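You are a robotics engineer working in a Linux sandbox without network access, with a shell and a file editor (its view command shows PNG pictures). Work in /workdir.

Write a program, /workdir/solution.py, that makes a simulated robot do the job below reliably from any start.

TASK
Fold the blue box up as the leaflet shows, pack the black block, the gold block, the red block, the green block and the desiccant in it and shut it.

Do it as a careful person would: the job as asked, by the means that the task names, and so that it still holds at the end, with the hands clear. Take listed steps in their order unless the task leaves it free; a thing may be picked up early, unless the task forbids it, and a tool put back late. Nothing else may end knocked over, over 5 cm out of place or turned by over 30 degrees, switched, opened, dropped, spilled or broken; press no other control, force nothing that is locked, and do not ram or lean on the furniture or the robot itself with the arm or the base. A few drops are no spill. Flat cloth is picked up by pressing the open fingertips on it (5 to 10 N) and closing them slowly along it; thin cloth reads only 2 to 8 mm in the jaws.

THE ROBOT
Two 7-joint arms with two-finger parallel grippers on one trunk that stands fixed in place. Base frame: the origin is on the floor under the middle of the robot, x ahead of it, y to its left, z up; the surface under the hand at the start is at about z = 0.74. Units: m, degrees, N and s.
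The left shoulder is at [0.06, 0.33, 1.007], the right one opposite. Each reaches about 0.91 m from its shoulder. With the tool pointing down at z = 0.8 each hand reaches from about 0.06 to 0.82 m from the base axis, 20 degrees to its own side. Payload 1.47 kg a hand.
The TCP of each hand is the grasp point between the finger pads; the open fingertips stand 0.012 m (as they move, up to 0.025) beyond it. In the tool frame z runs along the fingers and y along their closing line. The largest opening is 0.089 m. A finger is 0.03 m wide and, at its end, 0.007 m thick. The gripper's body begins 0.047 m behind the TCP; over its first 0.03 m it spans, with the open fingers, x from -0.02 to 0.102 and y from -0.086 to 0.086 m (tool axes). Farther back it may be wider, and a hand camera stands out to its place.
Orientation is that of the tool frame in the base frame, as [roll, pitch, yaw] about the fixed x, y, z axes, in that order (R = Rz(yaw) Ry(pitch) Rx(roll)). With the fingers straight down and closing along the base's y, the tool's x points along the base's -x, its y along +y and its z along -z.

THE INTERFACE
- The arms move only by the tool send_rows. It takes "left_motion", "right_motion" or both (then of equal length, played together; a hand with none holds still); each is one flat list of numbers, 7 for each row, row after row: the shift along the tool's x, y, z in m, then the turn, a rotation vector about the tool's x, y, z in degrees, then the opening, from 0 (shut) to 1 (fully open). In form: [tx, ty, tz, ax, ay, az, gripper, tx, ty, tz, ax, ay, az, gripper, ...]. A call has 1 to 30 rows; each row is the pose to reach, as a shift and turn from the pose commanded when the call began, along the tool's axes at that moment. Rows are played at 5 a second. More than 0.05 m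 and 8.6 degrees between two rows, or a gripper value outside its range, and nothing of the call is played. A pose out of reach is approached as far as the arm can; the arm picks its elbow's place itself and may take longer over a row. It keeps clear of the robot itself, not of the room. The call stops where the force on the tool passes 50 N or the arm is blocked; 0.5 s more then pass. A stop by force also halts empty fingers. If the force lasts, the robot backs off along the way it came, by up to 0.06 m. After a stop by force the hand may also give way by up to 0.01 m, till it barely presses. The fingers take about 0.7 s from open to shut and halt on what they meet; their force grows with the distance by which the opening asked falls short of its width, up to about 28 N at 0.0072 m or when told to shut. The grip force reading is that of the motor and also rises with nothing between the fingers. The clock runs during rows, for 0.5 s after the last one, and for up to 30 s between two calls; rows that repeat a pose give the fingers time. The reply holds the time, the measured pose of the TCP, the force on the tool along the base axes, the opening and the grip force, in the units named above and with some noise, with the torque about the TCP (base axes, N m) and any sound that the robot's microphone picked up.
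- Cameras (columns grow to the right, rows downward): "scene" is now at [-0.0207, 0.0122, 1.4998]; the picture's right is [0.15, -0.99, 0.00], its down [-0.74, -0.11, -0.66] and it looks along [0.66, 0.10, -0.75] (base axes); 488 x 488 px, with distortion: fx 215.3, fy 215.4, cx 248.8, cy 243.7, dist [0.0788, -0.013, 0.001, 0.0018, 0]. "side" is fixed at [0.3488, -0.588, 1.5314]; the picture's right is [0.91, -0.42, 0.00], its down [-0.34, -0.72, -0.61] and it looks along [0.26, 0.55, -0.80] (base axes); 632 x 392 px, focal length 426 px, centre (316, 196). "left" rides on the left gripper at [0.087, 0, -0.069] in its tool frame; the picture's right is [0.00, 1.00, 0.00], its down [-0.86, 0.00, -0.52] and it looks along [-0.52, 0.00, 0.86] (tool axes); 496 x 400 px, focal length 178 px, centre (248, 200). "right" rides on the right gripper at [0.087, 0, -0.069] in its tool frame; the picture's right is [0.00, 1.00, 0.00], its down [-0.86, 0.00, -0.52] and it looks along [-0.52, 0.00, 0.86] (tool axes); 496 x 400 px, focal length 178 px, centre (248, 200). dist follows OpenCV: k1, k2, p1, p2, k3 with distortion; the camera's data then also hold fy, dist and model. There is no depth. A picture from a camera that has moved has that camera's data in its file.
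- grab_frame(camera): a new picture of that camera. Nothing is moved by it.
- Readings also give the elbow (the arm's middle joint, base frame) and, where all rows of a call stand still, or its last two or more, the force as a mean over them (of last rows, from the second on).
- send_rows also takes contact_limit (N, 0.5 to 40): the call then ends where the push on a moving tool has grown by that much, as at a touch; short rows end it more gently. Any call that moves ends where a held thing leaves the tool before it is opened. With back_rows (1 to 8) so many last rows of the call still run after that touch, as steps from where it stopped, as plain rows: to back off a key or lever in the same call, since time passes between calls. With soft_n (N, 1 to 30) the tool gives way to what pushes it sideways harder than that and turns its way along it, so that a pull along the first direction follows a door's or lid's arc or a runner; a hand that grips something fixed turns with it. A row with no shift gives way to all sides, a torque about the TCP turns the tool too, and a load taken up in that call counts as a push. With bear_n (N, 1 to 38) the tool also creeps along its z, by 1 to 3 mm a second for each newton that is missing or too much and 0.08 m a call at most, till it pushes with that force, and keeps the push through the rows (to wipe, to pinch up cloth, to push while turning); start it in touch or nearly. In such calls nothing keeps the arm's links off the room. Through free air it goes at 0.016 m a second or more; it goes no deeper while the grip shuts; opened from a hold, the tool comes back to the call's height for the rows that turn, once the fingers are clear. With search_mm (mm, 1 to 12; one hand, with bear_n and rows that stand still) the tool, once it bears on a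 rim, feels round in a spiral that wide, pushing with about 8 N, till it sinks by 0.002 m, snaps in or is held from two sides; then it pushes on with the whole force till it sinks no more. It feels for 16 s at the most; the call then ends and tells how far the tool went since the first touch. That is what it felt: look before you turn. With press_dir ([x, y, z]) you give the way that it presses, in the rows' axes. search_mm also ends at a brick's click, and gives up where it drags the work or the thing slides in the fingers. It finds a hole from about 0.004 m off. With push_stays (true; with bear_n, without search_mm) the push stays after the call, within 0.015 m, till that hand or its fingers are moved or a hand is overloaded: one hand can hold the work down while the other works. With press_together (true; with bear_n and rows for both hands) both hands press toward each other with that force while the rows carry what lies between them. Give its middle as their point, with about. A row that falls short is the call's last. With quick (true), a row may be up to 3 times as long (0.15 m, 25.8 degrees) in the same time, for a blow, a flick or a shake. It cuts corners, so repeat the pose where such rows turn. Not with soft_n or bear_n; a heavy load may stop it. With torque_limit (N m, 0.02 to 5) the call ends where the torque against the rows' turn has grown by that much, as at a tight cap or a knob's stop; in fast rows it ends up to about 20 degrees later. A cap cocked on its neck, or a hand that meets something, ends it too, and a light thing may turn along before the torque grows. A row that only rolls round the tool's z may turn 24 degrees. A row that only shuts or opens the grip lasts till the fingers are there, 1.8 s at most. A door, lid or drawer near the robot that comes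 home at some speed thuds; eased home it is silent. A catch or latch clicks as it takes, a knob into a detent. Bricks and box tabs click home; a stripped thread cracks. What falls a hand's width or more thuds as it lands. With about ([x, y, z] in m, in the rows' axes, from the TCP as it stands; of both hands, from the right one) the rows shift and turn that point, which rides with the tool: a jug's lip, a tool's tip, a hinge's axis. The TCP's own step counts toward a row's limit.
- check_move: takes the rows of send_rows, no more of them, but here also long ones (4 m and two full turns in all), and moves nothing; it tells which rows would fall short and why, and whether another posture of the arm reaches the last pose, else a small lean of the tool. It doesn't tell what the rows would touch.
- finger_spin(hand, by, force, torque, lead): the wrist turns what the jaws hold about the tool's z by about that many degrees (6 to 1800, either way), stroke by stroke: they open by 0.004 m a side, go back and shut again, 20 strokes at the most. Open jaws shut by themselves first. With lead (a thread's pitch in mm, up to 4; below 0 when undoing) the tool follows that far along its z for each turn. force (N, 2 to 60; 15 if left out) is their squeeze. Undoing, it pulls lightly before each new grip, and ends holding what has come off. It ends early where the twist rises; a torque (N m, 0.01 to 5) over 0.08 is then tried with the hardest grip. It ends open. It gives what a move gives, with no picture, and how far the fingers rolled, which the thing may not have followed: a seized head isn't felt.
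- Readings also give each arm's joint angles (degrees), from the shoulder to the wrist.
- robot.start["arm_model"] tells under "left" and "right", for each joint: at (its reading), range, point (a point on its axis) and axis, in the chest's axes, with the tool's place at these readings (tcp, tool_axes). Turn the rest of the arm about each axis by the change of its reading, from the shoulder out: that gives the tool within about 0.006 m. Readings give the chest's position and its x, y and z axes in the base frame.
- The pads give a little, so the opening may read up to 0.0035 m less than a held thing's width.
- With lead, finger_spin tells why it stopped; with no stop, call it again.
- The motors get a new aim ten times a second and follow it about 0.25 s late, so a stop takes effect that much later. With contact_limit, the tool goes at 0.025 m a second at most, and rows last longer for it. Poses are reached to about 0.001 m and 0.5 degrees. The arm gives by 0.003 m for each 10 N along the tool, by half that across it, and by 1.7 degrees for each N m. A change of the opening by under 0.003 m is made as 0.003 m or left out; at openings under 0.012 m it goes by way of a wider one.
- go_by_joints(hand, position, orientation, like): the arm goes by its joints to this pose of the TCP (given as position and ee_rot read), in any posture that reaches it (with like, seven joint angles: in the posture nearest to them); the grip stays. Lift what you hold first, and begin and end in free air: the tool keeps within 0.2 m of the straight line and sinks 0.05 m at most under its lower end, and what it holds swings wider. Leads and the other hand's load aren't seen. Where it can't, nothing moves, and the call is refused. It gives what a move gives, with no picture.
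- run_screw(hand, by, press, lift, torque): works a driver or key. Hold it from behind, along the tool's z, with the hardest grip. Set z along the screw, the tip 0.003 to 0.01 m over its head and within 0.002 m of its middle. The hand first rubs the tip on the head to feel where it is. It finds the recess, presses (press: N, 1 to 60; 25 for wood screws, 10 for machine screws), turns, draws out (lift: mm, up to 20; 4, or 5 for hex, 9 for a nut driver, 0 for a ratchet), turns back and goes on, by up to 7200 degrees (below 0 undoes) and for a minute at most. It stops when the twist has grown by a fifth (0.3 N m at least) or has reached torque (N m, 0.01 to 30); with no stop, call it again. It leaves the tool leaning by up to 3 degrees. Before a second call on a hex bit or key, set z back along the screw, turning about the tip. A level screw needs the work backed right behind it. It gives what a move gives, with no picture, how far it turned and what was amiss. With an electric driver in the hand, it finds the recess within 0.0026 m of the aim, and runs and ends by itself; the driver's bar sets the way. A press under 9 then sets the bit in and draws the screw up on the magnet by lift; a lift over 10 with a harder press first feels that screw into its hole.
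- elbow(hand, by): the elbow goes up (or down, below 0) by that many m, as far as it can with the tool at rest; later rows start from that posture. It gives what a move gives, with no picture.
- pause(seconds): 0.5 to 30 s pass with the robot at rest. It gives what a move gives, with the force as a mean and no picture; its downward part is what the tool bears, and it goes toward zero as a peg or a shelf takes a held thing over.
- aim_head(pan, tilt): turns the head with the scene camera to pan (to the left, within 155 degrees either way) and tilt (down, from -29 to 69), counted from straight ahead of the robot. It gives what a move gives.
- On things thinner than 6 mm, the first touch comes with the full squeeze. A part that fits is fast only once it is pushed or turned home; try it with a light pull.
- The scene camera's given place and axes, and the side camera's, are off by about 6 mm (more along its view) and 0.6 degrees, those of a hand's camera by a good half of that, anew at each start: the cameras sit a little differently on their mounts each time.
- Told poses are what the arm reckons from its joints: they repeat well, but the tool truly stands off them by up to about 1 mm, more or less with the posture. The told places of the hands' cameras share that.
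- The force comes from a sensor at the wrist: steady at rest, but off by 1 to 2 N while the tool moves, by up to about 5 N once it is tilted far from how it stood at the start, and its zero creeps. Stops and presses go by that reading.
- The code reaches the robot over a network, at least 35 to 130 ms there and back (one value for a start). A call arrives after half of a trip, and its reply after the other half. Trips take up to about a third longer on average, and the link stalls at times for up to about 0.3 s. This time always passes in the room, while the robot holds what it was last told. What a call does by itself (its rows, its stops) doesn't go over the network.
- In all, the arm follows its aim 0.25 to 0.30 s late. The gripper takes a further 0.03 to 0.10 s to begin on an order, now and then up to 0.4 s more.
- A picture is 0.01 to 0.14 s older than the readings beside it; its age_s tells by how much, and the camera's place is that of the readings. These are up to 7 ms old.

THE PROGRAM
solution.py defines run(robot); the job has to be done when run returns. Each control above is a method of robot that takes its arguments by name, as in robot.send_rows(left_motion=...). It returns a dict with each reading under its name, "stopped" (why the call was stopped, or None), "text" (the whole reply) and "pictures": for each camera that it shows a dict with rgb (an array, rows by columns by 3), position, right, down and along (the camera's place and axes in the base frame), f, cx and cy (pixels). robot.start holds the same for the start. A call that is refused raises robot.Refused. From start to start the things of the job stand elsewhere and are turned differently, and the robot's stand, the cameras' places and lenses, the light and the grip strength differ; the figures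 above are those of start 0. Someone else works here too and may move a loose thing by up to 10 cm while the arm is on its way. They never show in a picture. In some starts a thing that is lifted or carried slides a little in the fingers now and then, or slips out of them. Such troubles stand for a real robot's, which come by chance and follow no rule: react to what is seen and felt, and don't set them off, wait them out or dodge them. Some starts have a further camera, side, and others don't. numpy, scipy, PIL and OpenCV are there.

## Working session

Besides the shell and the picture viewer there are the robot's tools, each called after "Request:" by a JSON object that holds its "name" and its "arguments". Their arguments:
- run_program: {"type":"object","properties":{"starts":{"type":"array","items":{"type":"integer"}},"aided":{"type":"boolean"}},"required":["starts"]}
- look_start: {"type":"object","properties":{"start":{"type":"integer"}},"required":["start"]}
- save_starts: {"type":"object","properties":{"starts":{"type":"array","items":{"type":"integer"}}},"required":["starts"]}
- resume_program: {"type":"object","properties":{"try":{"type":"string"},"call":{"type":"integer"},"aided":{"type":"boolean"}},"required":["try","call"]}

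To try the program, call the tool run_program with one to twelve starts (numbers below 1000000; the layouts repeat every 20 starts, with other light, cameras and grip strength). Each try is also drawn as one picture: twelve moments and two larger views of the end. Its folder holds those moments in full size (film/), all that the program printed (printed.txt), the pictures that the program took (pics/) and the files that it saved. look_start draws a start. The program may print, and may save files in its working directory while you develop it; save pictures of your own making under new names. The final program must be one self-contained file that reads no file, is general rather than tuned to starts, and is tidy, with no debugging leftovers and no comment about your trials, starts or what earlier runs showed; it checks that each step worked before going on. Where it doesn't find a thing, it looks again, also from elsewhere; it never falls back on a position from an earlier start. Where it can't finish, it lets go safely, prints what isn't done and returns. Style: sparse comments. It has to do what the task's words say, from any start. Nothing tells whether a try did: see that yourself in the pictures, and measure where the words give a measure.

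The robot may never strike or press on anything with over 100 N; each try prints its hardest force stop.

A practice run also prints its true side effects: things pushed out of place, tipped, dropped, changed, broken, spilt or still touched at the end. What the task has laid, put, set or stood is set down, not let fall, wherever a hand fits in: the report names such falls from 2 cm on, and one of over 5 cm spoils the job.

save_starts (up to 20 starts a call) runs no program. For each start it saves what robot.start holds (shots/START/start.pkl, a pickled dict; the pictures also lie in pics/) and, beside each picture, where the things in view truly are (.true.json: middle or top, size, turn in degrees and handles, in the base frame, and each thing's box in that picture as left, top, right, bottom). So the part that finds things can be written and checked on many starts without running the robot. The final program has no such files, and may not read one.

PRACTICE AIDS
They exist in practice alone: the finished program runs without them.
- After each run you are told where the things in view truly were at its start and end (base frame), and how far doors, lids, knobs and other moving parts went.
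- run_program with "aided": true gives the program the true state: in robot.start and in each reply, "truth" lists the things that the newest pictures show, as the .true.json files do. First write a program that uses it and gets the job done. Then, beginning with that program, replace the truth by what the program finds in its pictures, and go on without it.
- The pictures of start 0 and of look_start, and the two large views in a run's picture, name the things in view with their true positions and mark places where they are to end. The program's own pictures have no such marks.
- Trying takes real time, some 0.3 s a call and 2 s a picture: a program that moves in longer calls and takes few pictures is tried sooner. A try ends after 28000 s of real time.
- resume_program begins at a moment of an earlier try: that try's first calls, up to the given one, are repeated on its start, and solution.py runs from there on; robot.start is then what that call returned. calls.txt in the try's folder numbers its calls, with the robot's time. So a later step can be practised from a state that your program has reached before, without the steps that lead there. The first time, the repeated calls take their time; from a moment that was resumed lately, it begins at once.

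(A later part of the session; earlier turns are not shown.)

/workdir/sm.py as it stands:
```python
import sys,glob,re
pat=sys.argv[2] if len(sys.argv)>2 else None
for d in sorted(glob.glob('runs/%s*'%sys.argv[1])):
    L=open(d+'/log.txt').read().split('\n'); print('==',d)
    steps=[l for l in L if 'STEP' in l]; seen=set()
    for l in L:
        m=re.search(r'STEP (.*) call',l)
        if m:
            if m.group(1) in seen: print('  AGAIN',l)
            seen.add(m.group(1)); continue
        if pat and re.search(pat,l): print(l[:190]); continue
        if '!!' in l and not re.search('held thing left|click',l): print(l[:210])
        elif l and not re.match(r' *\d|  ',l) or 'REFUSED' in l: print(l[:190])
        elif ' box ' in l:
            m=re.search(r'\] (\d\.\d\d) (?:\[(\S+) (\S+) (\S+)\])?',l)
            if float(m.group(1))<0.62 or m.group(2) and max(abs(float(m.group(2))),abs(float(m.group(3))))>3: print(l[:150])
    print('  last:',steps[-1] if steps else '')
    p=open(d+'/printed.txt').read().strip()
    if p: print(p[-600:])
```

Request:
{"name": "run_program", "arguments": {"starts": [1,2,5,9,11,13], "aided": true}}

```text
start 1: the program ran to its end; ended at 921 s after 560 calls; force stops 0; side effects: none; picture: runs/058_start1/film.png
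truly, at the start (base frame, m): blue box middle [0.372, 0.158, 0.741], turned 178.0 degrees; black block middle [0.627, 0.39, 0.758], turned -79.0 degrees; blue box inside top [0.372, 0.156, 0.743], turned 178.0 degrees; gold block middle [0.587, 0.058, 0.758], turned -169.0 degrees; red block middle [0.538, 0.341, 0.758], turned -128.0 degrees; green block middle [0.584, -0.019, 0.758], turned -177.0 degrees; desiccant middle [0.578, -0.096, 0.754], turned -42.0 degrees; blue box inner wall middle [0.378, 0.324, 0.741], turned to 0.0 degrees (shut 90.0, open 0.0); blue box left lid wing middle [0.46, -0.066, 0.741], turned to 0.0 degrees (shut 90.0, open 0.0); folded orange shirt middle [0.425, 0.638, 0.769], turned -89.0 degrees; blue box wall top middle [0.377, 0.297, 0.741], turned to -0.0 degrees (shut 90.0, open 0.0); blue box left front ear middle [0.482, 0.266, 0.741], turned to -0.0 degrees (shut 90.0, open 0.0); blue box lid middle [0.365, -0.06, 0.741], turned to 0.0 degrees (shut 90.0, open 0.0); blue box front wall middle [0.376, 0.269, 0.741], turned to -0.0 degrees (shut 90.0, open 0.0); folded orange shirt middle [0.432, 0.641, 0.749], turned -91.0 degrees; blue box left back ear middle [0.474, 0.043, 0.741], turned to 0.0 degrees (shut 90.0, open 0.0)
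truly, at the end (base frame, m): blue box middle [0.382, 0.157, 0.741], turned 175.0 degrees; black block middle [0.425, 0.184, 0.761], turned -94.0 degrees; blue box inside top [0.382, 0.156, 0.743], turned 175.0 degrees; gold block middle [0.421, 0.115, 0.761], turned 175.0 degrees; red block middle [0.38, 0.188, 0.761], turned -95.0 degrees; green block middle [0.377, 0.119, 0.761], turned -95.0 degrees; desiccant middle [0.333, 0.157, 0.757], turned -42.0 degrees; blue box wall top middle [0.388, 0.241, 0.79], turned to 93.9 degrees (shut 90.0, open 0.0); blue box front wall middle [0.389, 0.244, 0.766], turned to 89.4 degrees (shut 90.0, open 0.0); blue box lid flap middle [0.388, 0.234, 0.768], turned to 90.0 degrees (shut 90.0, open 0.0); blue box inner wall middle [0.388, 0.237, 0.766], turned to 85.2 degrees (shut 90.0, open 0.0); blue box left front ear middle [0.441, 0.236, 0.766], turned to 89.6 degrees (shut 90.0, open 0.0); blue box right front ear middle [0.336, 0.245, 0.766], turned to 89.6 degrees (shut 90.0, open 0.0); blue box lid middle [0.381, 0.153, 0.789], turned to 90.3 degrees (shut 90.0, open 0.0); blue box back wall middle [0.375, 0.071, 0.766], turned to 90.6 degrees (shut 90.0, open 0.0); blue box left back ear middle [0.429, 0.072, 0.766], turned to 92.8 degrees (shut 90.0, open 0.0)
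truly, parts that move: blue box inner wall turns from 90 (shut) to 0 (open) degrees: 0 at the start, -9.5 to 108.9 on the way, 85.2 at the end; blue box left lid wing turns from 90 (shut) to 0 (open) degrees: 0 at the start, -0.3 to 95.8 on the way, 87.8 at the end; blue box wall top turns from 90 (shut) to 0 (open) degrees: -0 at the start, -0 to 97.1 on the way, 93.9 at the end; blue box left front ear turns from 90 (shut) to 0 (open) degrees: -0 at the start, -39.4 to 141.6 on the way, 89.6 at the end; blue box lid turns from 90 (shut) to 0 (open) degrees: 0 at the start, -0.2 to 90.3 on the way, 90.3 at the end; blue box front wall turns from 90 (shut) to 0 (open) degrees: -0 at the start, -0.1 to 90.1 on the way, 89.4 at the end; blue box left back ear turns from 90 (shut) to 0 (open) degrees: 0 at the start, -39.3 to 162.7 on the way, 92.8 at the end; blue box lid flap turns from 90 (shut) to 0 (open) degrees: 0 at the start, -4.8 to 151.3 on the way, 90 at the end

start 2: the program ran to its end; ended at 1184 s after 803 calls; force stops 0; side effects: none; picture: runs/058_start2/film.png
truly, at the start (base frame, m): blue box middle [0.479, -0.141, 0.741], turned 179.0 degrees; black block middle [0.626, 0.098, 0.758], turned 106.0 degrees; blue box inside top [0.479, -0.143, 0.743], turned 179.0 degrees; gold block middle [0.653, 0.012, 0.758], turned 106.0 degrees; red block middle [0.689, -0.064, 0.758], turned -86.0 degrees; green block middle [0.659, -0.206, 0.758], turned -115.0 degrees; desiccant middle [0.738, -0.33, 0.754], turned 6.0 degrees; blue box lid middle [0.475, -0.359, 0.741], turned to 0.0 degrees (shut 90.0, open 0.0); blue box inner wall middle [0.482, 0.025, 0.741], turned to 0.0 degrees (shut 90.0, open 0.0); blue box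 lid flap middle [0.473, -0.46, 0.741], turned to 0.0 degrees (shut 90.0, open 0.0); blue box left lid wing middle [0.571, -0.364, 0.741], turned to 0.0 degrees (shut 90.0, open 0.0); blue box wall top middle [0.482, -0.002, 0.741], turned to -0.0 degrees (shut 90.0, open 0.0); blue box right lid wing middle [0.379, -0.36, 0.741], turned to 0.0 degrees (shut 90.0, open 0.0); blue box back wall middle [0.477, -0.253, 0.741], turned to -0.0 degrees (shut 90.0, open 0.0); blue box front wall middle [0.481, -0.03, 0.741], turned to -0.0 degrees (shut 90.0, open 0.0); blue box right front ear middle [0.375, -0.027, 0.741], turned to -0.0 degrees (shut 90.0, open 0.0)
truly, at the end (base frame, m): blue box middle [0.482, -0.15, 0.741], turned 179.0 degrees; black block middle [0.524, -0.122, 0.761], turned 90.0 degrees; blue box inside top [0.482, -0.152, 0.743], turned 179.0 degrees; gold block middle [0.524, -0.19, 0.761], turned 89.0 degrees; red block middle [0.477, -0.121, 0.761], turned -91.0 degrees; green block middle [0.48, -0.189, 0.761], turned 179.0 degrees; desiccant middle [0.433, -0.153, 0.757], turned 6.0 degrees; blue box wall top middle [0.483, -0.067, 0.791], turned to 89.7 degrees (shut 90.0, open 0.0); blue box front wall middle [0.483, -0.063, 0.766], turned to 89.4 degrees (shut 90.0, open 0.0); blue box inner wall middle [0.483, -0.07, 0.766], turned to 89.5 degrees (shut 90.0, open 0.0); blue box lid flap middle [0.483, -0.074, 0.766], turned to 89.2 degrees (shut 90.0, open 0.0); blue box left front ear middle [0.536, -0.068, 0.766], turned to 89.6 degrees (shut 90.0, open 0.0); blue box right front ear middle [0.431, -0.066, 0.766], turned to 89.6 degrees (shut 90.0, open 0.0); blue box lid middle [0.482, -0.155, 0.788], turned to 91.1 degrees (shut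 90.0, open 0.0); blue box back wall middle [0.481, -0.236, 0.766], turned to 90.6 degrees (shut 90.0, open 0.0); blue box left back ear middle [0.535, -0.233, 0.766], turned to 93.0 degrees (shut 90.0, open 0.0)
truly, parts that move: blue box lid turns from 90 (shut) to 0 (open) degrees: 0 at the start, -0.2 to 91.1 on the way, 91.1 at the end; blue box inner wall turns from 90 (shut) to 0 (open) degrees: 0 at the start, -9.4 to 109 on the way, 89.5 at the end; blue box lid flap turns from 90 (shut) to 0 (open) degrees: 0 at the start, -4.7 to 150.8 on the way, 89.2 at the end; blue box left lid wing turns from 90 (shut) to 0 (open) degrees: 0 at the start, -0.2 to 96.4 on the way, 87.8 at the end; blue box wall top turns from 90 (shut) to 0 (open) degrees: -0 at the start, -0 to 97.4 on the way, 89.7 at the end; blue box right lid wing turns from 90 (shut) to 0 (open) degrees: 0 at the start, -0.3 to 94.1 on the way, 87.8 at the end; blue box back wall turns from 90 (shut) to 0 (open) degrees: -0 at the start, -0 to 90.6 on the way, 90.6 at the end; blue box front wall turns from 90 (shut) to 0 (open) degrees: -0 at the start, -0.1 to 90.6 on the way, 89.4 at the end

start 5: the program ran to its end; ended at 864 s after 542 calls; force stops 0; side effects: none; picture: runs/058_start5/film.png
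truly, at the start (base frame, m): blue box middle [0.476, 0.2, 0.741], turned 166.0 degrees; black block middle [0.64, 0.052, 0.758], turned 158.0 degrees; blue box inside top [0.476, 0.199, 0.743], turned 166.0 degrees; gold block middle [0.628, 0.136, 0.758], turned -95.0 degrees; red block middle [0.659, 0.326, 0.758], turned 67.0 degrees; green block middle [0.644, -0.015, 0.758], turned -90.0 degrees; desiccant middle [0.615, -0.115, 0.754], turned 23.0 degrees; blue box right side middle [0.373, 0.225, 0.741], turned to 0.0 degrees (shut 90.0, open 0.0); blue box right front ear middle [0.399, 0.334, 0.741], turned to -0.0 degrees (shut 90.0, open 0.0); blue box front wall middle [0.502, 0.308, 0.741], turned to -0.0 degrees (shut 90.0, open 0.0); blue air plug middle [0.527, -0.506, 0.747], turned 90.0 degrees; green air line middle [0.406, -0.42, 0.743]; blue box right back ear middle [0.347, 0.117, 0.741], turned to 0.0 degrees (shut 90.0, open 0.0); blue box wall top middle [0.509, 0.336, 0.741], turned to -0.0 degrees (shut 90.0, open 0.0); green air plug middle [0.527, -0.444, 0.747], turned 90.0 degrees; blue box inner wall middle [0.515, 0.362, 0.741], turned to 0.0 degrees (shut 90.0, open 0.0)
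truly, at the end (base frame, m): blue box middle [0.431, 0.156, 0.741], turned -180.0 degrees; black block middle [0.474, 0.186, 0.761], turned 90.0 degrees; blue box inside top [0.432, 0.154, 0.743], turned -180.0 degrees; gold block middle [0.475, 0.117, 0.761], turned -90.0 degrees; red block middle [0.426, 0.185, 0.761], turned 90.0 degrees; green block middle [0.432, 0.117, 0.761], turned -180.0 degrees; desiccant middle [0.383, 0.151, 0.757], turned 23.0 degrees; blue box wall top middle [0.431, 0.239, 0.791], turned to 90.5 degrees (shut 90.0, open 0.0); blue box front wall middle [0.431, 0.242, 0.766], turned to 89.4 degrees (shut 90.0, open 0.0); blue box inner wall middle [0.431, 0.235, 0.766], turned to 88.7 degrees (shut 90.0, open 0.0); blue box lid flap middle [0.431, 0.232, 0.767], turned to 89.6 degrees (shut 90.0, open 0.0); blue box left front ear middle [0.483, 0.239, 0.766], turned to 89.6 degrees (shut 90.0, open 0.0); blue box right front ear middle [0.378, 0.239, 0.766], turned to 89.6 degrees (shut 90.0, open 0.0); blue box lid middle [0.432, 0.151, 0.789], turned to 90.7 degrees (shut 90.0, open 0.0); blue box back wall middle [0.432, 0.069, 0.766], turned to 90.6 degrees (shut 90.0, open 0.0); blue box left back ear middle [0.486, 0.074, 0.766], turned to 92.5 degrees (shut 90.0, open 0.0)
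truly, parts that move: blue box right side turns from 90 (shut) to 0 (open) degrees: 0 at the start, -0.1 to 146.6 on the way, 89.2 at the end; blue box right front ear turns from 90 (shut) to 0 (open) degrees: -0 at the start, -27.9 to 143.1 on the way, 89.6 at the end; blue box front wall turns from 90 (shut) to 0 (open) degrees: -0 at the start, -0.1 to 90.5 on the way, 89.4 at the end; blue box right back ear turns from 90 (shut) to 0 (open) degrees: 0 at the start, -27.9 to 165.5 on the way, 94.7 at the end; blue box wall top turns from 90 (shut) to 0 (open) degrees: -0 at the start, -0 to 97 on the way, 90.5 at the end; blue box inner wall turns from 90 (shut) to 0 (open) degrees: 0 at the start, -10.2 to 108.8 on the way, 88.7 at the end; blue box left front ear turns from 90 (shut) to 0 (open) degrees: -0 at the start, -37.2 to 138.4 on the way, 89.6 at the end; blue box left side turns from 90 (shut) to 0 (open) degrees: 0 at the start, 0 to 149.1 on the way, 89.7 at the end

start 9: the program ran to its end; ended at 816 s after 539 calls; force stops 0; side effects: none; picture: runs/058_start9/film.png
truly, at the start (base frame, m): blue box middle [0.576, 0.147, 0.741], turned 170.0 degrees; black block middle [0.795, 0.248, 0.758], turned -159.0 degrees; blue box inside top [0.576, 0.145, 0.743], turned 170.0 degrees; gold block middle [0.733, 0.114, 0.758], turned 26.0 degrees; red block middle [0.762, -0.262, 0.758], turned -7.0 degrees; green block middle [0.721, 0.015, 0.758], turned 81.0 degrees; desiccant middle [0.741, -0.127, 0.754], turned 80.0 degrees; blue box lid flap middle [0.52, -0.167, 0.742], turned to -0.0 degrees (shut 90.0, open 0.0); green air plug middle [0.627, -0.446, 0.747], turned 90.0 degrees; blue box left lid wing middle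 [0.632, -0.087, 0.741], turned to 0.0 degrees (shut 90.0, open 0.0); blue box lid middle [0.538, -0.067, 0.741], turned to 0.0 degrees (shut 90.0, open 0.0); blue box right front ear middle [0.492, 0.276, 0.741], turned to -0.0 degrees (shut 90.0, open 0.0); blue box right side middle [0.472, 0.166, 0.741], turned to 0.0 degrees (shut 90.0, open 0.0); green air plug middle [0.627, -0.494, 0.747], turned 90.0 degrees; green air line middle [0.506, -0.47, 0.743]; blue box right lid wing middle [0.443, -0.053, 0.741], turned to 0.0 degrees (shut 90.0, open 0.0)
truly, at the end (base frame, m): blue box middle [0.493, 0.047, 0.741], turned -179.0 degrees; black block middle [0.535, 0.079, 0.761], turned -179.0 degrees; blue box inside top [0.493, 0.045, 0.743], turned -179.0 degrees; gold block middle [0.536, 0.011, 0.761], turned 0.0 degrees; red block middle [0.489, 0.079, 0.761], turned 0.0 degrees; green block middle [0.49, 0.01, 0.761], turned 91.0 degrees; desiccant middle [0.446, 0.044, 0.757], turned 60.0 degrees; blue box wall top middle [0.492, 0.13, 0.79], turned to 93.7 degrees (shut 90.0, open 0.0); blue box front wall middle [0.492, 0.134, 0.766], turned to 89.4 degrees (shut 90.0, open 0.0); blue box lid flap middle [0.492, 0.123, 0.767], turned to 89.7 degrees (shut 90.0, open 0.0); blue box inner wall middle [0.492, 0.127, 0.766], turned to 85.5 degrees (shut 90.0, open 0.0); blue box left front ear middle [0.544, 0.131, 0.766], turned to 89.6 degrees (shut 90.0, open 0.0); blue box right front ear middle [0.439, 0.13, 0.766], turned to 89.6 degrees (shut 90.0, open 0.0); blue box lid middle [0.493, 0.042, 0.789], turned to 90.6 degrees (shut 90.0, open 0.0); blue box back wall middle [0.493, -0.039, 0.766], turned to 90.6 degrees (shut 90.0, open 0.0); blue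 box left back ear middle [0.547, -0.035, 0.766], turned to 92.6 degrees (shut 90.0, open 0.0)
truly, parts that move: blue box lid flap turns from 90 (shut) to 0 (open) degrees: -0 at the start, -5 to 151.1 on the way, 89.7 at the end; blue box left lid wing turns from 90 (shut) to 0 (open) degrees: 0 at the start, -0.3 to 95.3 on the way, 87.8 at the end; blue box lid turns from 90 (shut) to 0 (open) degrees: 0 at the start, -0.1 to 90.6 on the way, 90.6 at the end; blue box right front ear turns from 90 (shut) to 0 (open) degrees: -0 at the start, -36.7 to 141 on the way, 89.6 at the end; blue box right side turns from 90 (shut) to 0 (open) degrees: 0 at the start, -0.1 to 148.9 on the way, 89.7 at the end; blue box right lid wing turns from 90 (shut) to 0 (open) degrees: 0 at the start, 0 to 94.7 on the way, 87.8 at the end; blue box inner wall turns from 90 (shut) to 0 (open) degrees: -0 at the start, -10 to 108.6 on the way, 85.5 at the end; blue box wall top turns from 90 (shut) to 0 (open) degrees: -0 at the start, -0 to 97.4 on the way, 93.7 at the end

start 11: the program ran to its end; ended at 901 s after 608 calls; force stops 0; side effects: none; picture: runs/058_start11/film.png
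truly, at the start (base frame, m): blue box middle [0.411, -0.061, 0.741], turned 156.0 degrees; black block middle [0.625, 0.131, 0.758], turned -76.0 degrees; blue box inside top [0.41, -0.063, 0.743], turned 156.0 degrees; gold block middle [0.636, 0.009, 0.758], turned -76.0 degrees; red block middle [0.627, -0.303, 0.758], turned -100.0 degrees; green block middle [0.637, -0.115, 0.758], turned -69.0 degrees; desiccant middle [0.596, -0.231, 0.754], turned -67.0 degrees; blue box inner wall middle [0.477, 0.091, 0.741], turned to -0.0 degrees (shut 90.0, open 0.0); blue box wall top middle [0.466, 0.066, 0.741], turned to -0.0 degrees (shut 90.0, open 0.0); blue box front wall middle [0.455, 0.041, 0.741], turned to -0.0 degrees (shut 90.0, open 0.0); blue box right front ear middle [0.359, 0.084, 0.741], turned to -0.0 degrees (shut 90.0, open 0.0); blue box left front ear middle [0.553, -0.001, 0.741], turned to -0.0 degrees (shut 90.0, open 0.0); blue box right side middle [0.313, -0.019, 0.741], turned to -0.0 degrees (shut 90.0, open 0.0); blue box left side middle [0.508, -0.104, 0.741], turned to -0.0 degrees (shut 90.0, open 0.0); blue box left lid wing middle [0.41, -0.302, 0.741], turned to 0.0 degrees (shut 90.0, open 0.0); blue box lid middle [0.324, -0.26, 0.741], turned to -0.0 degrees (shut 90.0, open 0.0)
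truly, at the end (base frame, m): blue box middle [0.417, -0.069, 0.741], turned 178.0 degrees; black block middle [0.458, -0.039, 0.761], turned -92.0 degrees; blue box inside top [0.417, -0.071, 0.743], turned 178.0 degrees; gold block middle [0.463, -0.11, 0.761], turned -91.0 degrees; red block middle [0.415, -0.038, 0.761], turned -92.0 degrees; green block middle [0.413, -0.108, 0.761], turned -2.0 degrees; desiccant middle [0.369, -0.071, 0.757], turned -67.0 degrees; blue box wall top middle [0.419, 0.014, 0.79], turned to 91.7 degrees (shut 90.0, open 0.0); blue box front wall middle [0.419, 0.017, 0.766], turned to 89.4 degrees (shut 90.0, open 0.0); blue box lid flap middle [0.419, 0.007, 0.768], turned to 90.1 degrees (shut 90.0, open 0.0); blue box inner wall middle [0.419, 0.01, 0.766], turned to 87.5 degrees (shut 90.0, open 0.0); blue box left front ear middle [0.471, 0.013, 0.766], turned to 89.6 degrees (shut 90.0, open 0.0); blue box right front ear middle [0.366, 0.015, 0.766], turned to 89.6 degrees (shut 90.0, open 0.0); blue box lid middle [0.416, -0.074, 0.789], turned to 90.2 degrees (shut 90.0, open 0.0); blue box back wall middle [0.414, -0.156, 0.766], turned to 90.6 degrees (shut 90.0, open 0.0); blue box left back ear middle [0.468, -0.153, 0.766], turned to 91.9 degrees (shut 90.0, open 0.0)
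truly, parts that move: blue box inner wall turns from 90 (shut) to 0 (open) degrees: -0 at the start, -9.6 to 109 on the way, 87.5 at the end; blue box wall top turns from 90 (shut) to 0 (open) degrees: -0 at the start, -0 to 97.3 on the way, 91.7 at the end; blue box front wall turns from 90 (shut) to 0 (open) degrees: -0 at the start, -0.1 to 90.6 on the way, 89.4 at the end; blue box right front ear turns from 90 (shut) to 0 (open) degrees: -0 at the start, -27.9 to 142.5 on the way, 89.6 at the end; blue box left front ear turns from 90 (shut) to 0 (open) degrees: -0 at the start, -55.2 to 140.6 on the way, 89.6 at the end; blue box right side turns from 90 (shut) to 0 (open) degrees: -0 at the start, -0 to 146.7 on the way, 89.4 at the end; blue box left side turns from 90 (shut) to 0 (open) degrees: -0 at the start, -0 to 154 on the way, 90 at the end; blue box left lid wing turns from 90 (shut) to 0 (open) degrees: 0 at the start, -0.3 to 94.4 on the way, 87.8 at the end

start 13: the program ran to its end; ended at 1016 s after 656 calls; force stops 0; side effects: none; picture: runs/058_start13/film.png
truly, at the start (base frame, m): blue box middle [0.434, -0.059, 0.741], turned -164.0 degrees; black block middle [0.633, 0.175, 0.758], turned -179.0 degrees; blue box inside top [0.434, -0.061, 0.743], turned -164.0 degrees; gold block middle [0.629, 0.089, 0.758], turned -76.0 degrees; red block middle [0.636, -0.021, 0.758], turned 20.0 degrees; green block middle [0.633, -0.107, 0.758], turned -109.0 degrees; desiccant middle [0.642, -0.295, 0.754], turned 115.0 degrees; blue box lid flap middle [0.523, -0.365, 0.741], turned to 0.0 degrees (shut 90.0, open 0.0); blue box lid middle [0.495, -0.268, 0.741], turned to 0.0 degrees (shut 90.0, open 0.0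); blue box left lid wing middle [0.588, -0.244, 0.741], turned to 0.0 degrees (shut 90.0, open 0.0); blue box right lid wing middle [0.403, -0.298, 0.741], turned to 0.0 degrees (shut 90.0, open 0.0); green air plug middle [0.527, -0.496, 0.747], turned 90.0 degrees; blue box back wall middle [0.465, -0.166, 0.741], turned to -0.0 degrees (shut 90.0, open 0.0); blue box left back ear middle [0.566, -0.136, 0.741], turned to 0.0 degrees (shut 90.0, open 0.0); blue box right back ear middle [0.363, -0.195, 0.741], turned to 0.0 degrees (shut 90.0, open 0.0); blue box inner wall middle [0.387, 0.101, 0.741], turned to 0.0 degrees (shut 90.0, open 0.0)
truly, at the end (base frame, m): blue box middle [0.436, -0.055, 0.741], turned 179.0 degrees; black block middle [0.479, -0.025, 0.761], turned 178.0 degrees; blue box inside top [0.436, -0.056, 0.743], turned 179.0 degrees; gold block middle [0.481, -0.094, 0.761], turned -91.0 degrees; red block middle [0.433, -0.023, 0.761], turned 88.0 degrees; green block middle [0.432, -0.092, 0.761], turned 178.0 degrees; desiccant middle [0.389, -0.057, 0.757], turned 115.0 degrees; blue box wall top middle [0.438, 0.029, 0.79], turned to 93.1 degrees (shut 90.0, open 0.0); blue box front wall middle [0.438, 0.032, 0.766], turned to 89.4 degrees (shut 90.0, open 0.0); blue box lid flap middle [0.438, 0.022, 0.767], turned to 89.6 degrees (shut 90.0, open 0.0); blue box inner wall middle [0.438, 0.025, 0.766], turned to 86.1 degrees (shut 90.0, open 0.0); blue box left front ear middle [0.49, 0.027, 0.766], turned to 89.6 degrees (shut 90.0, open 0.0); blue box right front ear middle [0.385, 0.03, 0.766], turned to 89.6 degrees (shut 90.0, open 0.0); blue box lid middle [0.436, -0.059, 0.789], turned to 90.7 degrees (shut 90.0, open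 0.0); blue box back wall middle [0.434, -0.141, 0.766], turned to 90.6 degrees (shut 90.0, open 0.0); blue box right back ear middle [0.38, -0.135, 0.766], turned to 93.3 degrees (shut 90.0, open 0.0)
truly, parts that move: blue box lid flap turns from 90 (shut) to 0 (open) degrees: 0 at the start, -5.1 to 152.9 on the way, 89.6 at the end; blue box lid turns from 90 (shut) to 0 (open) degrees: 0 at the start, -0.1 to 90.7 on the way, 90.7 at the end; blue box left lid wing turns from 90 (shut) to 0 (open) degrees: 0 at the start, 0 to 95.2 on the way, 87.8 at the end; blue box right lid wing turns from 90 (shut) to 0 (open) degrees: 0 at the start, -0.3 to 93.7 on the way, 87.8 at the end; blue box back wall turns from 90 (shut) to 0 (open) degrees: -0 at the start, -0.1 to 90.6 on the way, 90.6 at the end; blue box left back ear turns from 90 (shut) to 0 (open) degrees: 0 at the start, -51.4 to 163.6 on the way, 93 at the end; blue box right back ear turns from 90 (shut) to 0 (open) degrees: 0 at the start, -30.7 to 163.7 on the way, 93.3 at the end; blue box inner wall turns from 90 (shut) to 0 (open) degrees: 0 at the start, -10.5 to 108.9 on the way, 86.1 at the end
```

```bash
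cd /workdir; python3 sm.py 058 ' room '
```

```text
== runs/058_start1
   !! 3.6 ['left hand out of reach, approached as far as the arm can: row 10 (row 10: joint 7 at its end (1 is at the shoulder); short by 0.007 m and 7.0 degrees)']
 99.5 room [379 156 -4.3] 1.1 [382 156 0.0] 0.1 edge 212.0
104.0 room [378 156 -4.3] 1.1 [382 156 0.0] 0.1 edge 212.0
   !! 808.9 ['right hand out of reach, approached as far as the arm can: row 5 (row 5: joint 2, 4 at its end (1 is at the shoulder); short by 0.005 m and 4.0 degrees)']
   !! 826.2 ['right hand out of reach, approached as far as the arm can: row 2 (row 2: joint 1 at its end (1 is at the shoulder); short by 0.007 m and 0.0 degrees)']
turning the lid over: a hand fell short of its aim
  AGAIN 831.5 STEP turning the lid over call 515 real 1761 cpu 37
875.5  box [382 157 -4.7] 0.59 [0.3 0.2 0.3] FW=84/89 WT=60/94 IW=78/85 BW=91/ lid=61/61 FW=88/88 NW=88/88
The box is folded, packed and shut.
  last: 875.5 STEP shutting the lid call 535 real 1877 cpu 41
== runs/058_start11
 88.6 room [412 -61 -23] 32.3 [412 -61 0.0] 0.0 edge 272.0
111.4 room [413 -64 -0.6] 0.2 [412 -64 0.0] 0.0 edge 272.0
  AGAIN 746.2 STEP packing the gold block call 506 real 1576 cpu 34
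839.2  box [415 -69 -1.7] 0.55 [-2.4 0.0 0.3] FW=82/89 WT=110/92 IW=79/88 BW=91/ lid=59/60 FS=85/ FW=88/88 NFE=79/90 NW=88/87
855.3  box [418 -70 -1.9] 0.54 [1.0 -1.3 0.1] FW=85/89 WT=109/92 IW=79/88 FS=88/ FFE=85/90 NFE=81/90
shutting the lid: the box is not as expected
  AGAIN 861.8 STEP shutting the lid call 584 real 1848 cpu 47
873.8  box [418 -70 -1.9] 0.56 [1.1 -1.2 0.1] FW=85/89 WT=109/92 IW=79/88 FFE=85/90 NFE=81/90
The box is folded, packed and shut.
  last: 861.8 STEP shutting the lid call 584 real 1848 cpu 47
== runs/058_start13
folding the near side: a panel didn't come up
  AGAIN  83.8 STEP folding the near side call 55 real 132 cpu 7
148.0 room [428 -53 17.7] 30.4 [432 -53 0.0] 0.1 edge 272.0
168.6 room [432 -52 0.0] 0.0 [432 -52 0.0] 0.0 edge 272.0
526.2  box [432 -53 -1.1] 0.69 [-3.3 -1.0 -0.1] FW=94/89 WT=25/93 IW=120/86
  AGAIN 841.7 STEP packing the gold block call 540 real 1697 cpu 36
  AGAIN 883.7 STEP packing the desiccant call 571 real 1780 cpu 38
964.9  box [436 -54 -1.1] 0.52 [-0.4 1.0 -0.1] FW=93/89 WT=39/93 IW=125/86 BW=91/ lid=60/61 flap=93/89 FW=88/88 NW=88/87
The box is folded, packed and shut.
  last: 976.3 STEP shutting the lid call 632 real 1981 cpu 48
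== runs/058_start2
   !! 7.9 ['right hand out of reach, approached as far as the arm can: row 10 (row 10: joint 7 at its end (1 is at the shoulder); short by 0.002 m and 8.0 degrees)']
 93.3 room [478 -139 0.5] 0.1 [480 -139 0.0] 0.0 edge 320.0
 98.5 room [479 -139 0.5] 0.1 [480 -139 0.0] 0.0 edge 320.0
  AGAIN 731.0 STEP packing the green block call 473 real 1566 cpu 33
packing the green block: the green block doesn't show clearly
  AGAIN 791.9 STEP packing the green block call 526 real 1689 cpu 40
packing the green block: the green block doesn't show clearly
packing the desiccant: the desiccant doesn't show clearly
  AGAIN 936.4 STEP packing the desiccant call 634 real 1969 cpu 56
packing the desiccant: the desiccant doesn't show clearly
  AGAIN 1017.9 STEP packing the desiccant call 697 real 2111 cpu 67
1142.8  box [482 -149 -0.4] 0.60 [0.2 0.8 0.6] FW=84/89 WT=61/90 IW=67/90 BW=91/ lid=61/62 FW=88/88 NW=88/87
1155.2  box [484 -151 -0.5] 0.58 [1.8 -0.7 0.5] FW=85/89 WT=62/90 IW=67/90
The box is folded, packed and shut.
  last: 1142.8 STEP shutting the lid call 780 real 2363 cpu 79
== runs/058_start5
   !! 9.7 ['right hand out of reach, approached as far as the arm can: row 11 (row 11: joint 7 at its end (1 is at the shoulder); short by 0.017 m and 8.0 degrees)']
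 98.6 room [481 203 -13.9] 49.9 [428 153 0.0] 1.5 edge 268.0
118.0 room [428 153 -0.5] 0.1 [428 153 0.0] 0.0 edge 268.0
820.5  box [431 155 0.5] 0.57 [0.1 -1.2 0.5] FW=86/89 WT=57/90 IW=77/89 BW=91/ lid=61/61 FW=88/88 NW=88/87
835.6  box [433 152 0.5] 0.77 [1.5 -3.8 0.5] WT=57/90 IW=77/89 BW=95/ lid=55/61 FFE=86/90
The box is folded, packed and shut.
  last: 820.5 STEP shutting the lid call 517 real 1651 cpu 38
== runs/058_start9
 89.5 room [573 146 -10.7] 77.3 [492 46 0.0] 6.3 edge 372.0
110.1 room [491 46 0.1] 3.9 [502 26 0.0] 1.4 edge 372.0
766.3  box [492 47 1.0] 0.44 [-1.1 -0.5 -0.0] WT=44/94 IW=122/85 BW=93/ lid=58/60 flap=92/87 FW=88/88 NW=88/88
The box is folded, packed and shut.
  last: 780.5 STEP shutting the lid call 517 real 1683 cpu 41
```

```bash
cd /workdir && sed -n '/STEP folding the near/,/STEP making/p' runs/058_start13/log.txt | cut -c1-150; echo; sed -n '/STEP packing the black/,/STEP turning/p' runs/058_start13/log.txt | grep -v " box " | cut -c1-130 | awk '/^    [a-z]/{printf "%s |", substr($0,4); next} {print "\n" $0}' | grep -v '^$'
```

```text
 25.5 STEP folding the near side call 16 real 38 cpu 5
 33.4 unwind right [-4.0 -9.0 16.7] [-4.2 9.9 0.8 111 -0.2 59 -3.2]
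 38.2  box [434 -60 16.3] 0.63 [0.1 -0.6 0.3]
 49.1  box [432 -58 16.4] 0.72 [0.1 0.7 0.4]
 54.4   floor 1.6 [1.0 3.3]
 58.7   lift [38 3.2] [6.4 10.6] 2:7 9:0
 64.9   lift [36 3.5] [1.9 3.1] 4:2 14:-0
 71.2   lift [36 3.5] [2.2 3.5] 4:2 13:0
 77.5   lift [36 3.6] [2.7 3.7] 4:3 13:0
folding the near side: a panel didn't come up
 83.8  box [426 -52 17.0] 0.86 [-0.5 -0.1 -0.0] NFE=-18/0
 83.8 STEP folding the near side call 55 real 132 cpu 7
 88.1  box [427 -52 16.9] 0.63 [0.0 -0.3 -0.1] NFE=-14/0
 97.8  box [426 -52 16.9] 0.75 [-0.2 0.9 -0.1] NFE=-12/0
103.3   floor 1.8 [0.3 3.8]
111.9   lift [46 0.4] [18.4 14.1] -2:18 2:12 10:13 19:14 27:17
125.0   lift [46 0.5] [18.4 7.3] 5:19 12:15 21:15 30:16 42:13 53:12
131.6   over r[-32 1.6 26] F[-7.2 -1.6 11.8] w32 FS=0 NS=146
148.0  box [428 -53 17.7] 0.88 [0.4 -0.6 -0.3] NS=86/ NFE=-16/-13 NBE=-14/-13
148.0 STEP making room call 98 real 248 cpu 8

652.4 STEP packing the black block call 413 real 1321 cpu 30
652.4   plan left [5.2 2.2 0.0 26 2.8 6.0 90]
 black 1.00 [635 175] [1.8 -0.3 -0.3] | black 0.96 [635 175] [1.8 -0.1 -0.6] |
667.2   grip l[193 235 15.4] F[0.2 -0.1 -4.7] w42
672.3   carried l[38 32 77] F[0.2 0.1 -5.0] w42
680.6   down -5 l[44 31 16.9] F[-0.2 -0.2 3.5] w42
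 black 1.00 [480 -25] [1.2 -0.1 0.6] |
688.2 STEP packing the gold block call 437 real 1396 cpu 31
688.2   plan left [4.8 17.5 5.0 26 2.2 8.0 110]
 gold  0.81 [629 88] [0.2 -0.5 1.0] | gold  0.94 [630 89] [0.6 -0.0 -0.4] |
700.9   grip l[190 149 16.1] F[-0.4 0.1 -4.5] w42
705.6   carried l[37 -38 77] F[-0.3 0.3 -4.5] w42
713.7   down -5 l[45 -38 17.0] F[-0.4 0.4 3.7] w42
 black 0.88 [480 -26] [1.0 -1.5 0.8] | gold  0.42 [481 -94] [1.9 -0.2 2.1] | gold  0.53 [479 -94] [-0.3 0.1 0.9] |
721.7 STEP packing the red block call 461 real 1459 cpu 32
721.7   plan right [8.2 -68 0.0 26 5.5 8.0 59]
726.7 unwind right [0.3 -13.3 13.5] [-6.4 9.8 3.2 111 -0.7 59 -1.5]
 red b 1.00 [637 -22] [0.8 -0.6 1.0] | red b 1.00 [637 -22] [1.0 -0.8 0.9] |
739.4   grip r[200 38 15.3] F[-0.4 0.1 -4.5] w42
744.9   carried r[-9.9 30 77] F[-0.2 -0.0 -4.5] w42
753.5   down -5 r[-3.2 32 16.4] F[0.1 0.2 3.5] w42
 black 1.00 [480 -24] [0.9 1.0 0.5] | gold  0.50 [479 -96] [-0.1 -1.6 -4.0] | gold  0.50 [479 -96] [-0.0 -1.7 -3.0] | red b 0.64 [433 -22] [0.3 0.8 1.4] |
762.4 STEP packing the green block call 487 real 1539 cpu 33
762.4   plan right [6.0 71 -5.0 26 3.6 8.0 81]
767.5 unwind right [9.7 -13.6 4.4] [-3.8 9.8 0.6 111 -0.3 59 -1.8]
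 green 1.00 [632 -106] [-0.7 1.5 -0.5] | green 1.00 [632 -105] [-1.0 1.9 -0.4] |
779.6   grip r[196 -46 15.8] F[-0.2 -0.0 -4.3] w42
785.0   carried r[-11.4 -39 77] F[0.0 -0.3 -4.2] w42
793.4   down -5 r[-3.4 -38 16.0] F[-0.4 -0.3 4.0] w42
 black 1.00 [480 -25] [0.9 0.1 0.7] | red b 0.72 [433 -22] [0.0 1.0 0.6] | green 0.61 [433 -92] [1.5 0.4 1.2] |
802.1 STEP packing the desiccant call 513 real 1619 cpu 34
802.1   plan right [9.3 0.0 15.0 26 6.0 8.0 153]
807.9 unwind right [13.7 -13.6 0.6] [-3.3 9.9 0.1 111 0.0 59 -1.7]
 desic 1.00 [642 -295] [-0.0 0.3 -0.0] | desic 0.71 [642 -295] [0.1 0.4 -0.0] |
818.0   grip r[214 -234 14.0] F[0.1 -0.3 -0.3] w35
825.2   carried r[-50 -3.8 73] F[0.4 -0.5 -0.5] w35
833.4   down -5 r[-45 -3.0 14.6] F[-1.4 -0.6 5.1] w35
 black 1.00 [480 -24] [1.0 0.9 -0.0] | red b 0.94 [434 -22] [1.0 1.3 0.9] | green 0.94 [432 -92] [1.2 0.2 0.6] | desic 1.00 [388 -56] [0.3 0.9 -0.0] |
841.7 STEP packing the gold block call 540 real 1697 cpu 36
 gold  0.51 [476 -92] [-3.2 2.5 1.3] |
845.1   plan right [3.2 1.7 25 12.0 1.9 1.6 323]
850.9 unwind right [34 -13.1 -11.0] [-2.9 9.9 -0.5 111 0.1 59 -1.8]
 gold  0.97 [476 -93] [-2.5 1.5 -0.3] | gold  0.85 [476 -92] [-3.2 2.4 0.9] |
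862.5   grip r[45 -36 17.8] F[-0.3 -0.0 0.0] w42
865.5   carried r[41 -39 78] F[-0.3 0.1 -4.3] w42
874.8   down -8 r[48 -38 17.0] F[-0.1 -0.7 6.8] w42
 black 0.62 [480 -24] [0.9 0.5 0.9] | gold  0.92 [480 -93] [-1.4 0.7 -1.3] | red b 0.58 [431 -22] [-2.1 1.1 1.0] | red b 0.58 [429 -21] [-3.8 1.8 0.9] | green 0.75 [431 -91] [-0.4 1.1 -0.5] | desic 0.54 [387 -56] [-1.1 1.1 -0.0] | desic 0.00 [684 -220] [296 -163 -0.0] |
883.7 STEP packing the desiccant call 571 real 1780 cpu 38
 desic 0.32 [701 46] [313 103 -0.0] | desic 0.31 [694 -62] [306 -4.9 0.0] | desic 0.98 [385 -59] [-3.0 -1.9 -0.0] |
895.6   plan right [8.9 0.0 10.0 26 6.0 5.8 318]
 desic 1.00 [387 -56] [-0.8 0.9 -0.0] | desic 0.92 [387 -56] [-1.3 0.9 -0.0] |
908.2   grip r[-48 -2.5 13.4] F[-0.0 0.4 -0.4] w35
910.2   carried r[-50 -3.7 73] F[-0.2 0.3 -0.3] w35
919.4   down -8 r[-46 -3.1 11.4] F[-1.1 -1.4 5.2] w35
 black 1.00 [480 -24] [0.8 1.2 0.2] | gold  0.97 [482 -95] [1.4 -1.1 -1.0] | red b 0.89 [433 -22] [0.0 1.4 0.6] | green 1.00 [432 -92] [0.9 0.3 0.5] | desic 1.00 [390 -56] [0.9 0.9 -0.0] |
928.5 STEP turning the lid over call 608 real 1867 cpu 40
```

```bash
cd /workdir && pk(){ sed -n "/STEP packing the $2/,/STEP $3/p" runs/058_start$1/log.txt | grep -v " box " | cut -c1-130 | awk '/^    [a-z]/{printf "%s |", substr($0,4); next} {print "\n" $0}' | grep -v '^$'; }; pk 2 green turning | head -48; echo; pk 11 gold turning | head -12; pk 11 desic turning | tail -14;  sed -n '/STEP turning/,$p' runs/058_start1/log.txt | cut -c1-170
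```

```text
695.3 STEP packing the green block call 449 real 1484 cpu 31
695.3   plan right [6.5 66 -5.0 26 4.0 8.0 85]
 green 1.00 [659 -206] [0.2 0.2 0.8] | green 1.00 [659 -206] [0.0 0.2 0.6] |
709.0   grip r[176 -56 16.4] F[0.2 0.2 -4.8] w42
715.3   carried r[-11.5 -38 76] F[0.4 -0.4 -4.6] w42
723.2   down -5 r[-3.4 -38 16.7] F[-0.6 0.1 3.9] w42
 black 1.00 [525 -121] [0.5 0.7 0.4] | gold  0.53 [524 -188] [-0.1 1.6 -3.3] | gold  0.53 [523 -187] [-1.2 2.9 1.3] | red b 0.72 [477 -119] [0.5 1.7 1.2] | green 0.56 [482 -187] [2.0 1.6 1.4] | green 0.47 [480 -188] [-0.5 1.2 -0.3] |
731.0 STEP packing the green block call 473 real 1566 cpu 33
 green 0.53 [480 -188] [0.1 1.0 -3.7] |
734.4   plan right [6.1 -4.1 -5.0 18.0 3.9 5.7 242]
 green 0.53 [480 -188] [-0.4 1.2 -0.4] | green 0.53 [480 -188] [-0.2 1.2 0.1] |
740.2   plan right [6.1 -0.3 -5.0 12.0 3.9 8.0 242]
 green 0.53 [479 -187] [-0.7 1.9 3.1] | green 0.50 [479 -188] [-0.6 1.3 0.2] | green 0.49 [480 -189] [0.1 0.4 -4.7] | green 0.58 [479 -187] [-1.0 2.0 1.9] |
752.1   plan right [6.0 1.4 -5.0 12.0 3.9 7.0 242]
 green 0.56 [479 -187] [-0.6 1.7 3.1] | green 0.50 [479 -188] [-0.8 1.3 -1.2] | green 0.53 [480 -188] [-0.1 1.0 -3.5] |
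762.1   plan right [6.1 -3.9 -5.0 18.0 3.9 5.7 242]
 green 0.56 [480 -188] [-0.5 1.4 -0.0] | green 0.56 [479 -188] [-0.7 1.2 -0.3] |
768.0   plan right [6.1 -0.7 -5.0 12.0 3.9 8.0 242]
 green 0.53 [480 -188] [-0.4 1.3 -0.5] | green 0.50 [480 -188] [-0.3 1.3 0.4] | green 0.50 [480 -188] [0.0 1.2 -2.8] | green 0.58 [479 -187] [-0.9 2.0 2.0] |
780.1   plan right [6.0 1.5 -5.0 12.0 3.9 7.0 242]
 green 0.47 [479 -188] [-0.7 1.2 0.1] | green 0.47 [479 -188] [-0.7 1.2 0.1] |
packing the green block: the green block doesn't show clearly
791.9 STEP packing the green block call 526 real 1689 cpu 40
 green 0.54 [480 -188] [-0.2 1.3 -2.4] |
796.3   plan right [6.5 -2.7 -5.0 12.0 4.3 7.8 242]
 green 0.56 [480 -188] [-0.1 1.3 0.5] | green 0.58 [479 -188] [-0.6 1.4 3.3] |
802.1   plan right [6.5 2.9 -5.0 12.0 4.3 7.3 242]
 green 0.50 [480 -187] [-0.4 1.7 2.4] | green 0.53 [479 -188] [-0.7 1.4 4.7] |
806.9   plan right [6.4 4.3 -5.0 12.0 4.3 6.9 242]
 green 0.56 [479 -188] [-0.8 1.2 4.5] | green 0.53 [479 -188] [-0.6 1.3 0.1] |
811.5   plan right [6.5 -0.3 -5.0 12.0 4.3 8.0 242]
 green 0.58 [479 -187] [-0.7 1.8 2.4] | green 0.50 [479 -188] [-0.6 1.4 -0.1] | green 0.50 [480 -188] [-0.4 0.9 -2.7] | green 0.58 [479 -187] [-1.3 2.5 2.0] |
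823.5   plan right [6.4 1.6 -5.0 12.0 4.3 6.5 242]
 green 0.53 [480 -187] [-0.4 1.9 2.3] | green 0.50 [480 -188] [-0.4 1.3 -0.0] | green 0.56 [480 -188] [0.1 1.0 -2.2] |
833.4   plan right [6.5 -2.5 -5.0 18.0 4.3 5.8 242]
 green 0.56 [479 -188] [-0.6 0.8 3.3] | green 0.53 [479 -188] [-0.6 1.0 -0.8] |
packing the green block: the green block doesn't show clearly
844.5 STEP packing the desiccant call 571 real 1796 cpu 45
844.5   plan right [2.5 0.0 25 26 0.1 8.0 127]
 desic 0.96 [739 -330] [1.2 0.4 0.0] | desic 0.00 [739 -330] [1.2 0.4 0.0] | desic 0.00 [748 -140] [10.0 190 -0.0] | desic 0.54 [717 -320] [-21 10.5 -0.0] |
857.1   plan right [8.8 80 20 26 5.9 8.0 65]
 desic 0.00 [717 -320] [-21 10.5 -0.0] | desic 1.00 [739 -330] [0.6 0.0 -0.0] |
864.5   plan right [2.7 0.0 25 26 0.2 8.0 128]
873.5 unwind right [137 -57 -118] [-5.9 9.8 2.7 111 -0.6 59 -83]
 desic 1.00 [740 -329] [1.6 0.6 -0.0] | desic 0.00 [740 -329] [1.6 0.6 -0.0] | desic 0.00 [864 -280] [126 50 -0.0] | desic 0.54 [740 -329] [1.8 1.5 -0.0] |
885.2   plan right [2.3 0.0 30 26 -0.0 8.0 143]
891.5 unwind right [14.9 -9.1 -6.7] [-2.9 9.8 -0.5 111 -0.2 59 -2.8]
 desic 1.00 [740 -329] [1.6 0.6 -0.0] | desic 0.00 [740 -329] [1.6 0.6 -0.0] | desic 0.00 [872 -280] [134 50 -0.0] | desic 0.54 [740 -329] [2.2 1.3 -0.0] |

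593.7 STEP packing the gold block call 403 real 1254 cpu 29
593.7   plan right [6.9 15.4 25 26 4.1 8.0 146]
598.8 unwind right [-3.6 -18.6 15.9] [-4.3 9.8 1.0 111 -0.2 59 -1.7]
 gold  0.92 [633 8.4] [-2.7 -0.6 0.9] | gold  1.00 [634 8.8] [-1.7 -0.2 0.8] |
612.4   grip r[219 86 18.3] F[0.0 -0.3 0.0] w42
617.4   carried r[40 -38 79] F[0.0 -0.1 -4.3] w42
624.8   down -5 r[49 -38 19.9] F[2.1 -1.2 6.8] w42
 black 0.71 [457 -40] [-0.8 -0.8 1.5] | gold  0.67 [455 -110] [-5.1 -0.9 0.4] |
633.9 STEP packing the red block call 429 real 1337 cpu 30
633.9   plan right [9.2 -9.9 15.0 26 6.0 8.0 170]
639.6 unwind right [46 -22 -32] [-2.5 9.9 -0.8 111 0.1 59 -1.5]
 red b 1.00 [626 -303] [-0.7 0.2 -0.8] | red b 1.00 [627 -303] [-0.4 0.4 -0.7] |
 gold  0.58 [455 -108] [-4.9 0.5 -5.9] | gold  0.58 [455 -108] [-4.9 0.6 -9.5] |
759.3   plan right [4.2 -9.8 40 12.0 3.5 2.7 361]
 gold  0.67 [458 -108] [-2.2 1.2 1.4] |
764.5   plan right [4.5 1.1 5.0 12.0 3.5 2.7 272]
 gold  0.58 [455 -109] [-4.8 0.4 -4.1] | gold  0.58 [455 -108] [-4.6 1.0 0.5] |
769.4   plan right [4.4 0.2 -5.0 12.0 3.7 2.7 234]
 gold  0.56 [455 -109] [-5.3 0.3 -5.9] | gold  0.53 [455 -108] [-5.4 1.0 -0.7] |
774.0   plan right [4.6 -1.1 20 12.0 3.7 2.7 330]
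 gold  0.81 [455 -108] [-4.6 0.7 1.5] | gold  0.62 [456 -109] [-4.3 0.3 5.3] |
785.2   grip r[44 -37 17.6] F[-0.1 -0.2 -0.1] w42
788.0   carried r[41 -38 78] F[-0.1 -0.1 -4.6] w42
796.4   down -8 r[47 -39 17.1] F[-2.0 -2.0 8.6] w42
 black 0.71 [457 -40] [-0.9 -0.8 1.4] | gold  0.67 [460 -109] [-3.0 0.9 -3.9] | red b 0.58 [413 -38] [-2.5 0.1 1.7] | red b 0.58 [410 -37] [-4.6 0.8 1.2] | green 0.72 [412 -107] [-1.5 0.6 -0.5] | desic 0.75 [368 -71] [-0.6 0.1 -0.0] |
804.5 STEP turning the lid over call 553 real 1698 cpu 38
796.2 STEP turning the lid over call 497 real 1660 cpu 33
801.8 unwind left [20 -24 -10.4] [-3.5 9.4 0.2 112 -0.2 59 -8.1]
   !! 808.9 ['right hand out of reach, approached as far as the arm can: row 5 (row 5: joint 2, 4 at its end (1 is at the shoulder); short by 0.005 m and 4.0 degrees)']
808.9  box [382 158 -4.6] 0.78 [0.1 1.0 0.4] flap=86/88
815.5   squeeze l[90 -231 37] F[5.3 -1.1 -0.9] w0 r[-92 -229 37] F[-5.4 -0.4 1.3] w0 BW=2 lid=5 flap=88 FW=95 NW=92
819.3   a70 l[90 -119 146] F[3.7 -0.3 0.0] w0 r[-92 -116 146] F[-4.5 -0.2 0.0] w0 BW=57 lid=14 flap=88 FW=96 NW=93
822.9   a110 l[89 -27 136] F[4.1 -0.8 0.1] w0 r[-92 -23 137] F[-3.5 -0.2 0.2] w0 lid=24 flap=88 FW=96 NW=92
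825.1   a135 l[90 7.1 105] F[3.0 -0.9 0.0] w0 r[-91 10.1 107] F[-4.0 -0.8 0.6] w0 lid=38 flap=88 FW=94 NW=93
   !! 826.2 ['right hand out of reach, approached as far as the arm can: row 2 (row 2: joint 1 at its end (1 is at the shoulder); short by 0.007 m and 0.0 degrees)']
turning the lid over: a hand fell short of its aim
831.5  box [381 157 -4.6] 0.63 [-0.7 0.4 0.4] WT=60/94 IW=78/85 BW=35/ lid=10/14 FW=43/55 NW=45/54
831.5 STEP turning the lid over call 515 real 1761 cpu 37
841.2 unwind left [-1.6 -27 9.4] [-6.1 8.8 2.8 110 -0.5 61 -10.4]
847.8 unwind right [147 -68 -68] [-5.3 9.2 2.0 110 -0.4 61 -93]
852.6  box [382 156 -4.6] 0.74 [0.5 -0.8 0.4] lid=13/14 FW=43/55 NW=51/54
858.3   squeeze l[91 -178 116] F[4.4 -0.2 0.3] w0 r[-90 -176 115] F[-5.1 0.3 0.7] w0 BW=32 lid=14 flap=88 FW=93 NW=98
860.5   a70 l[90 -122 144] F[4.2 -0.4 -0.6] w0 r[-90 -119 144] F[-4.3 -0.2 0.1] w0 BW=56 lid=14 flap=88 FW=95 NW=97
864.0   a110 l[90 -26 136] F[3.8 -0.1 0.6] w0 r[-90 -23 135] F[-4.0 -1.1 -0.7] w0 lid=25 flap=88 FW=95 NW=96
866.3   a135 l[90 7.6 105] F[3.2 -1.0 1.5] w0 r[-90 10.8 104] F[-3.4 0.3 0.3] w0 lid=41 flap=88 FW=94 NW=96
868.6   a156 l[90 24 68] F[3.1 -1.2 1.0] w0 r[-89 27 67] F[-3.1 -1.3 0.1] w0 lid=61 flap=88 FW=94 NW=97
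875.5  box [382 157 -4.7] 0.59 [0.3 0.2 0.3] FW=84/89 WT=60/94 IW=78/85 BW=91/ lid=61/61 FW=88/88 NW=88/88
875.5 STEP shutting the lid call 535 real 1877 cpu 41
884.9 unwind left [-1.0 -24 9.5] [-5.7 9.5 2.5 112 -0.5 59 -10.0]
892.4  box [383 156 -4.7] 0.73 [1.2 -0.6 0.3] WT=60/94 IW=79/85 lid=58/61
899.0   a158 l[0.4 85 82] F[0.2 -0.1 0.5] w0 r[0.2 22 99] F[0.0 -0.2 1.3] w0 lid=66 flap=88 FW=88 NW=88
900.5   a160 l[0.4 77 73] F[0.5 0.4 0.5] w0 r[0.2 23 96] F[1.0 -1.1 1.2] w0 lid=67 flap=102 FW=88 NW=88
902.0   a164 l[0.2 78 61] F[0.0 0.7 0.3] w0 r[0.2 27 88] F[-0.5 -0.4 1.2] w0 lid=72 flap=104 FW=88 NW=88
903.3   a168 l[0.7 80 60] F[0.1 0.5 0.0] w0 r[0.5 29 81] F[0.2 -0.1 2.8] w0 lid=75 flap=101 FW=88 NW=88
904.5   a172 l[-0.2 83 60] F[0.3 -0.5 0.4] w0 r[0.2 30 72] F[0.3 -0.3 1.0] w0 lid=80 flap=96 FW=88 NW=88
906.9   a176 r[0.1 31 64] F[0.4 0.7 1.9] w0 lid=84 flap=95 FW=88 NW=88
908.1   a179 r[-0.1 31 58] F[0.2 0.5 2.3] w0 lid=87 flap=93 FW=88 NW=88
909.3   a180 r[0.0 32 55] F[-0.0 0.5 2.3] w0 lid=88 flap=92 FW=88 NW=88
910.3   a182 r[0.0 32 52] F[0.0 -0.2 3.2] w0 lid=90 flap=90 FW=88 NW=88
920.8  box [383 157 -4.9] 0.63 [1.2 0.3 0.1] WT=60/94 IW=79/85 lid=87/90
The box is folded, packed and shut.
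```

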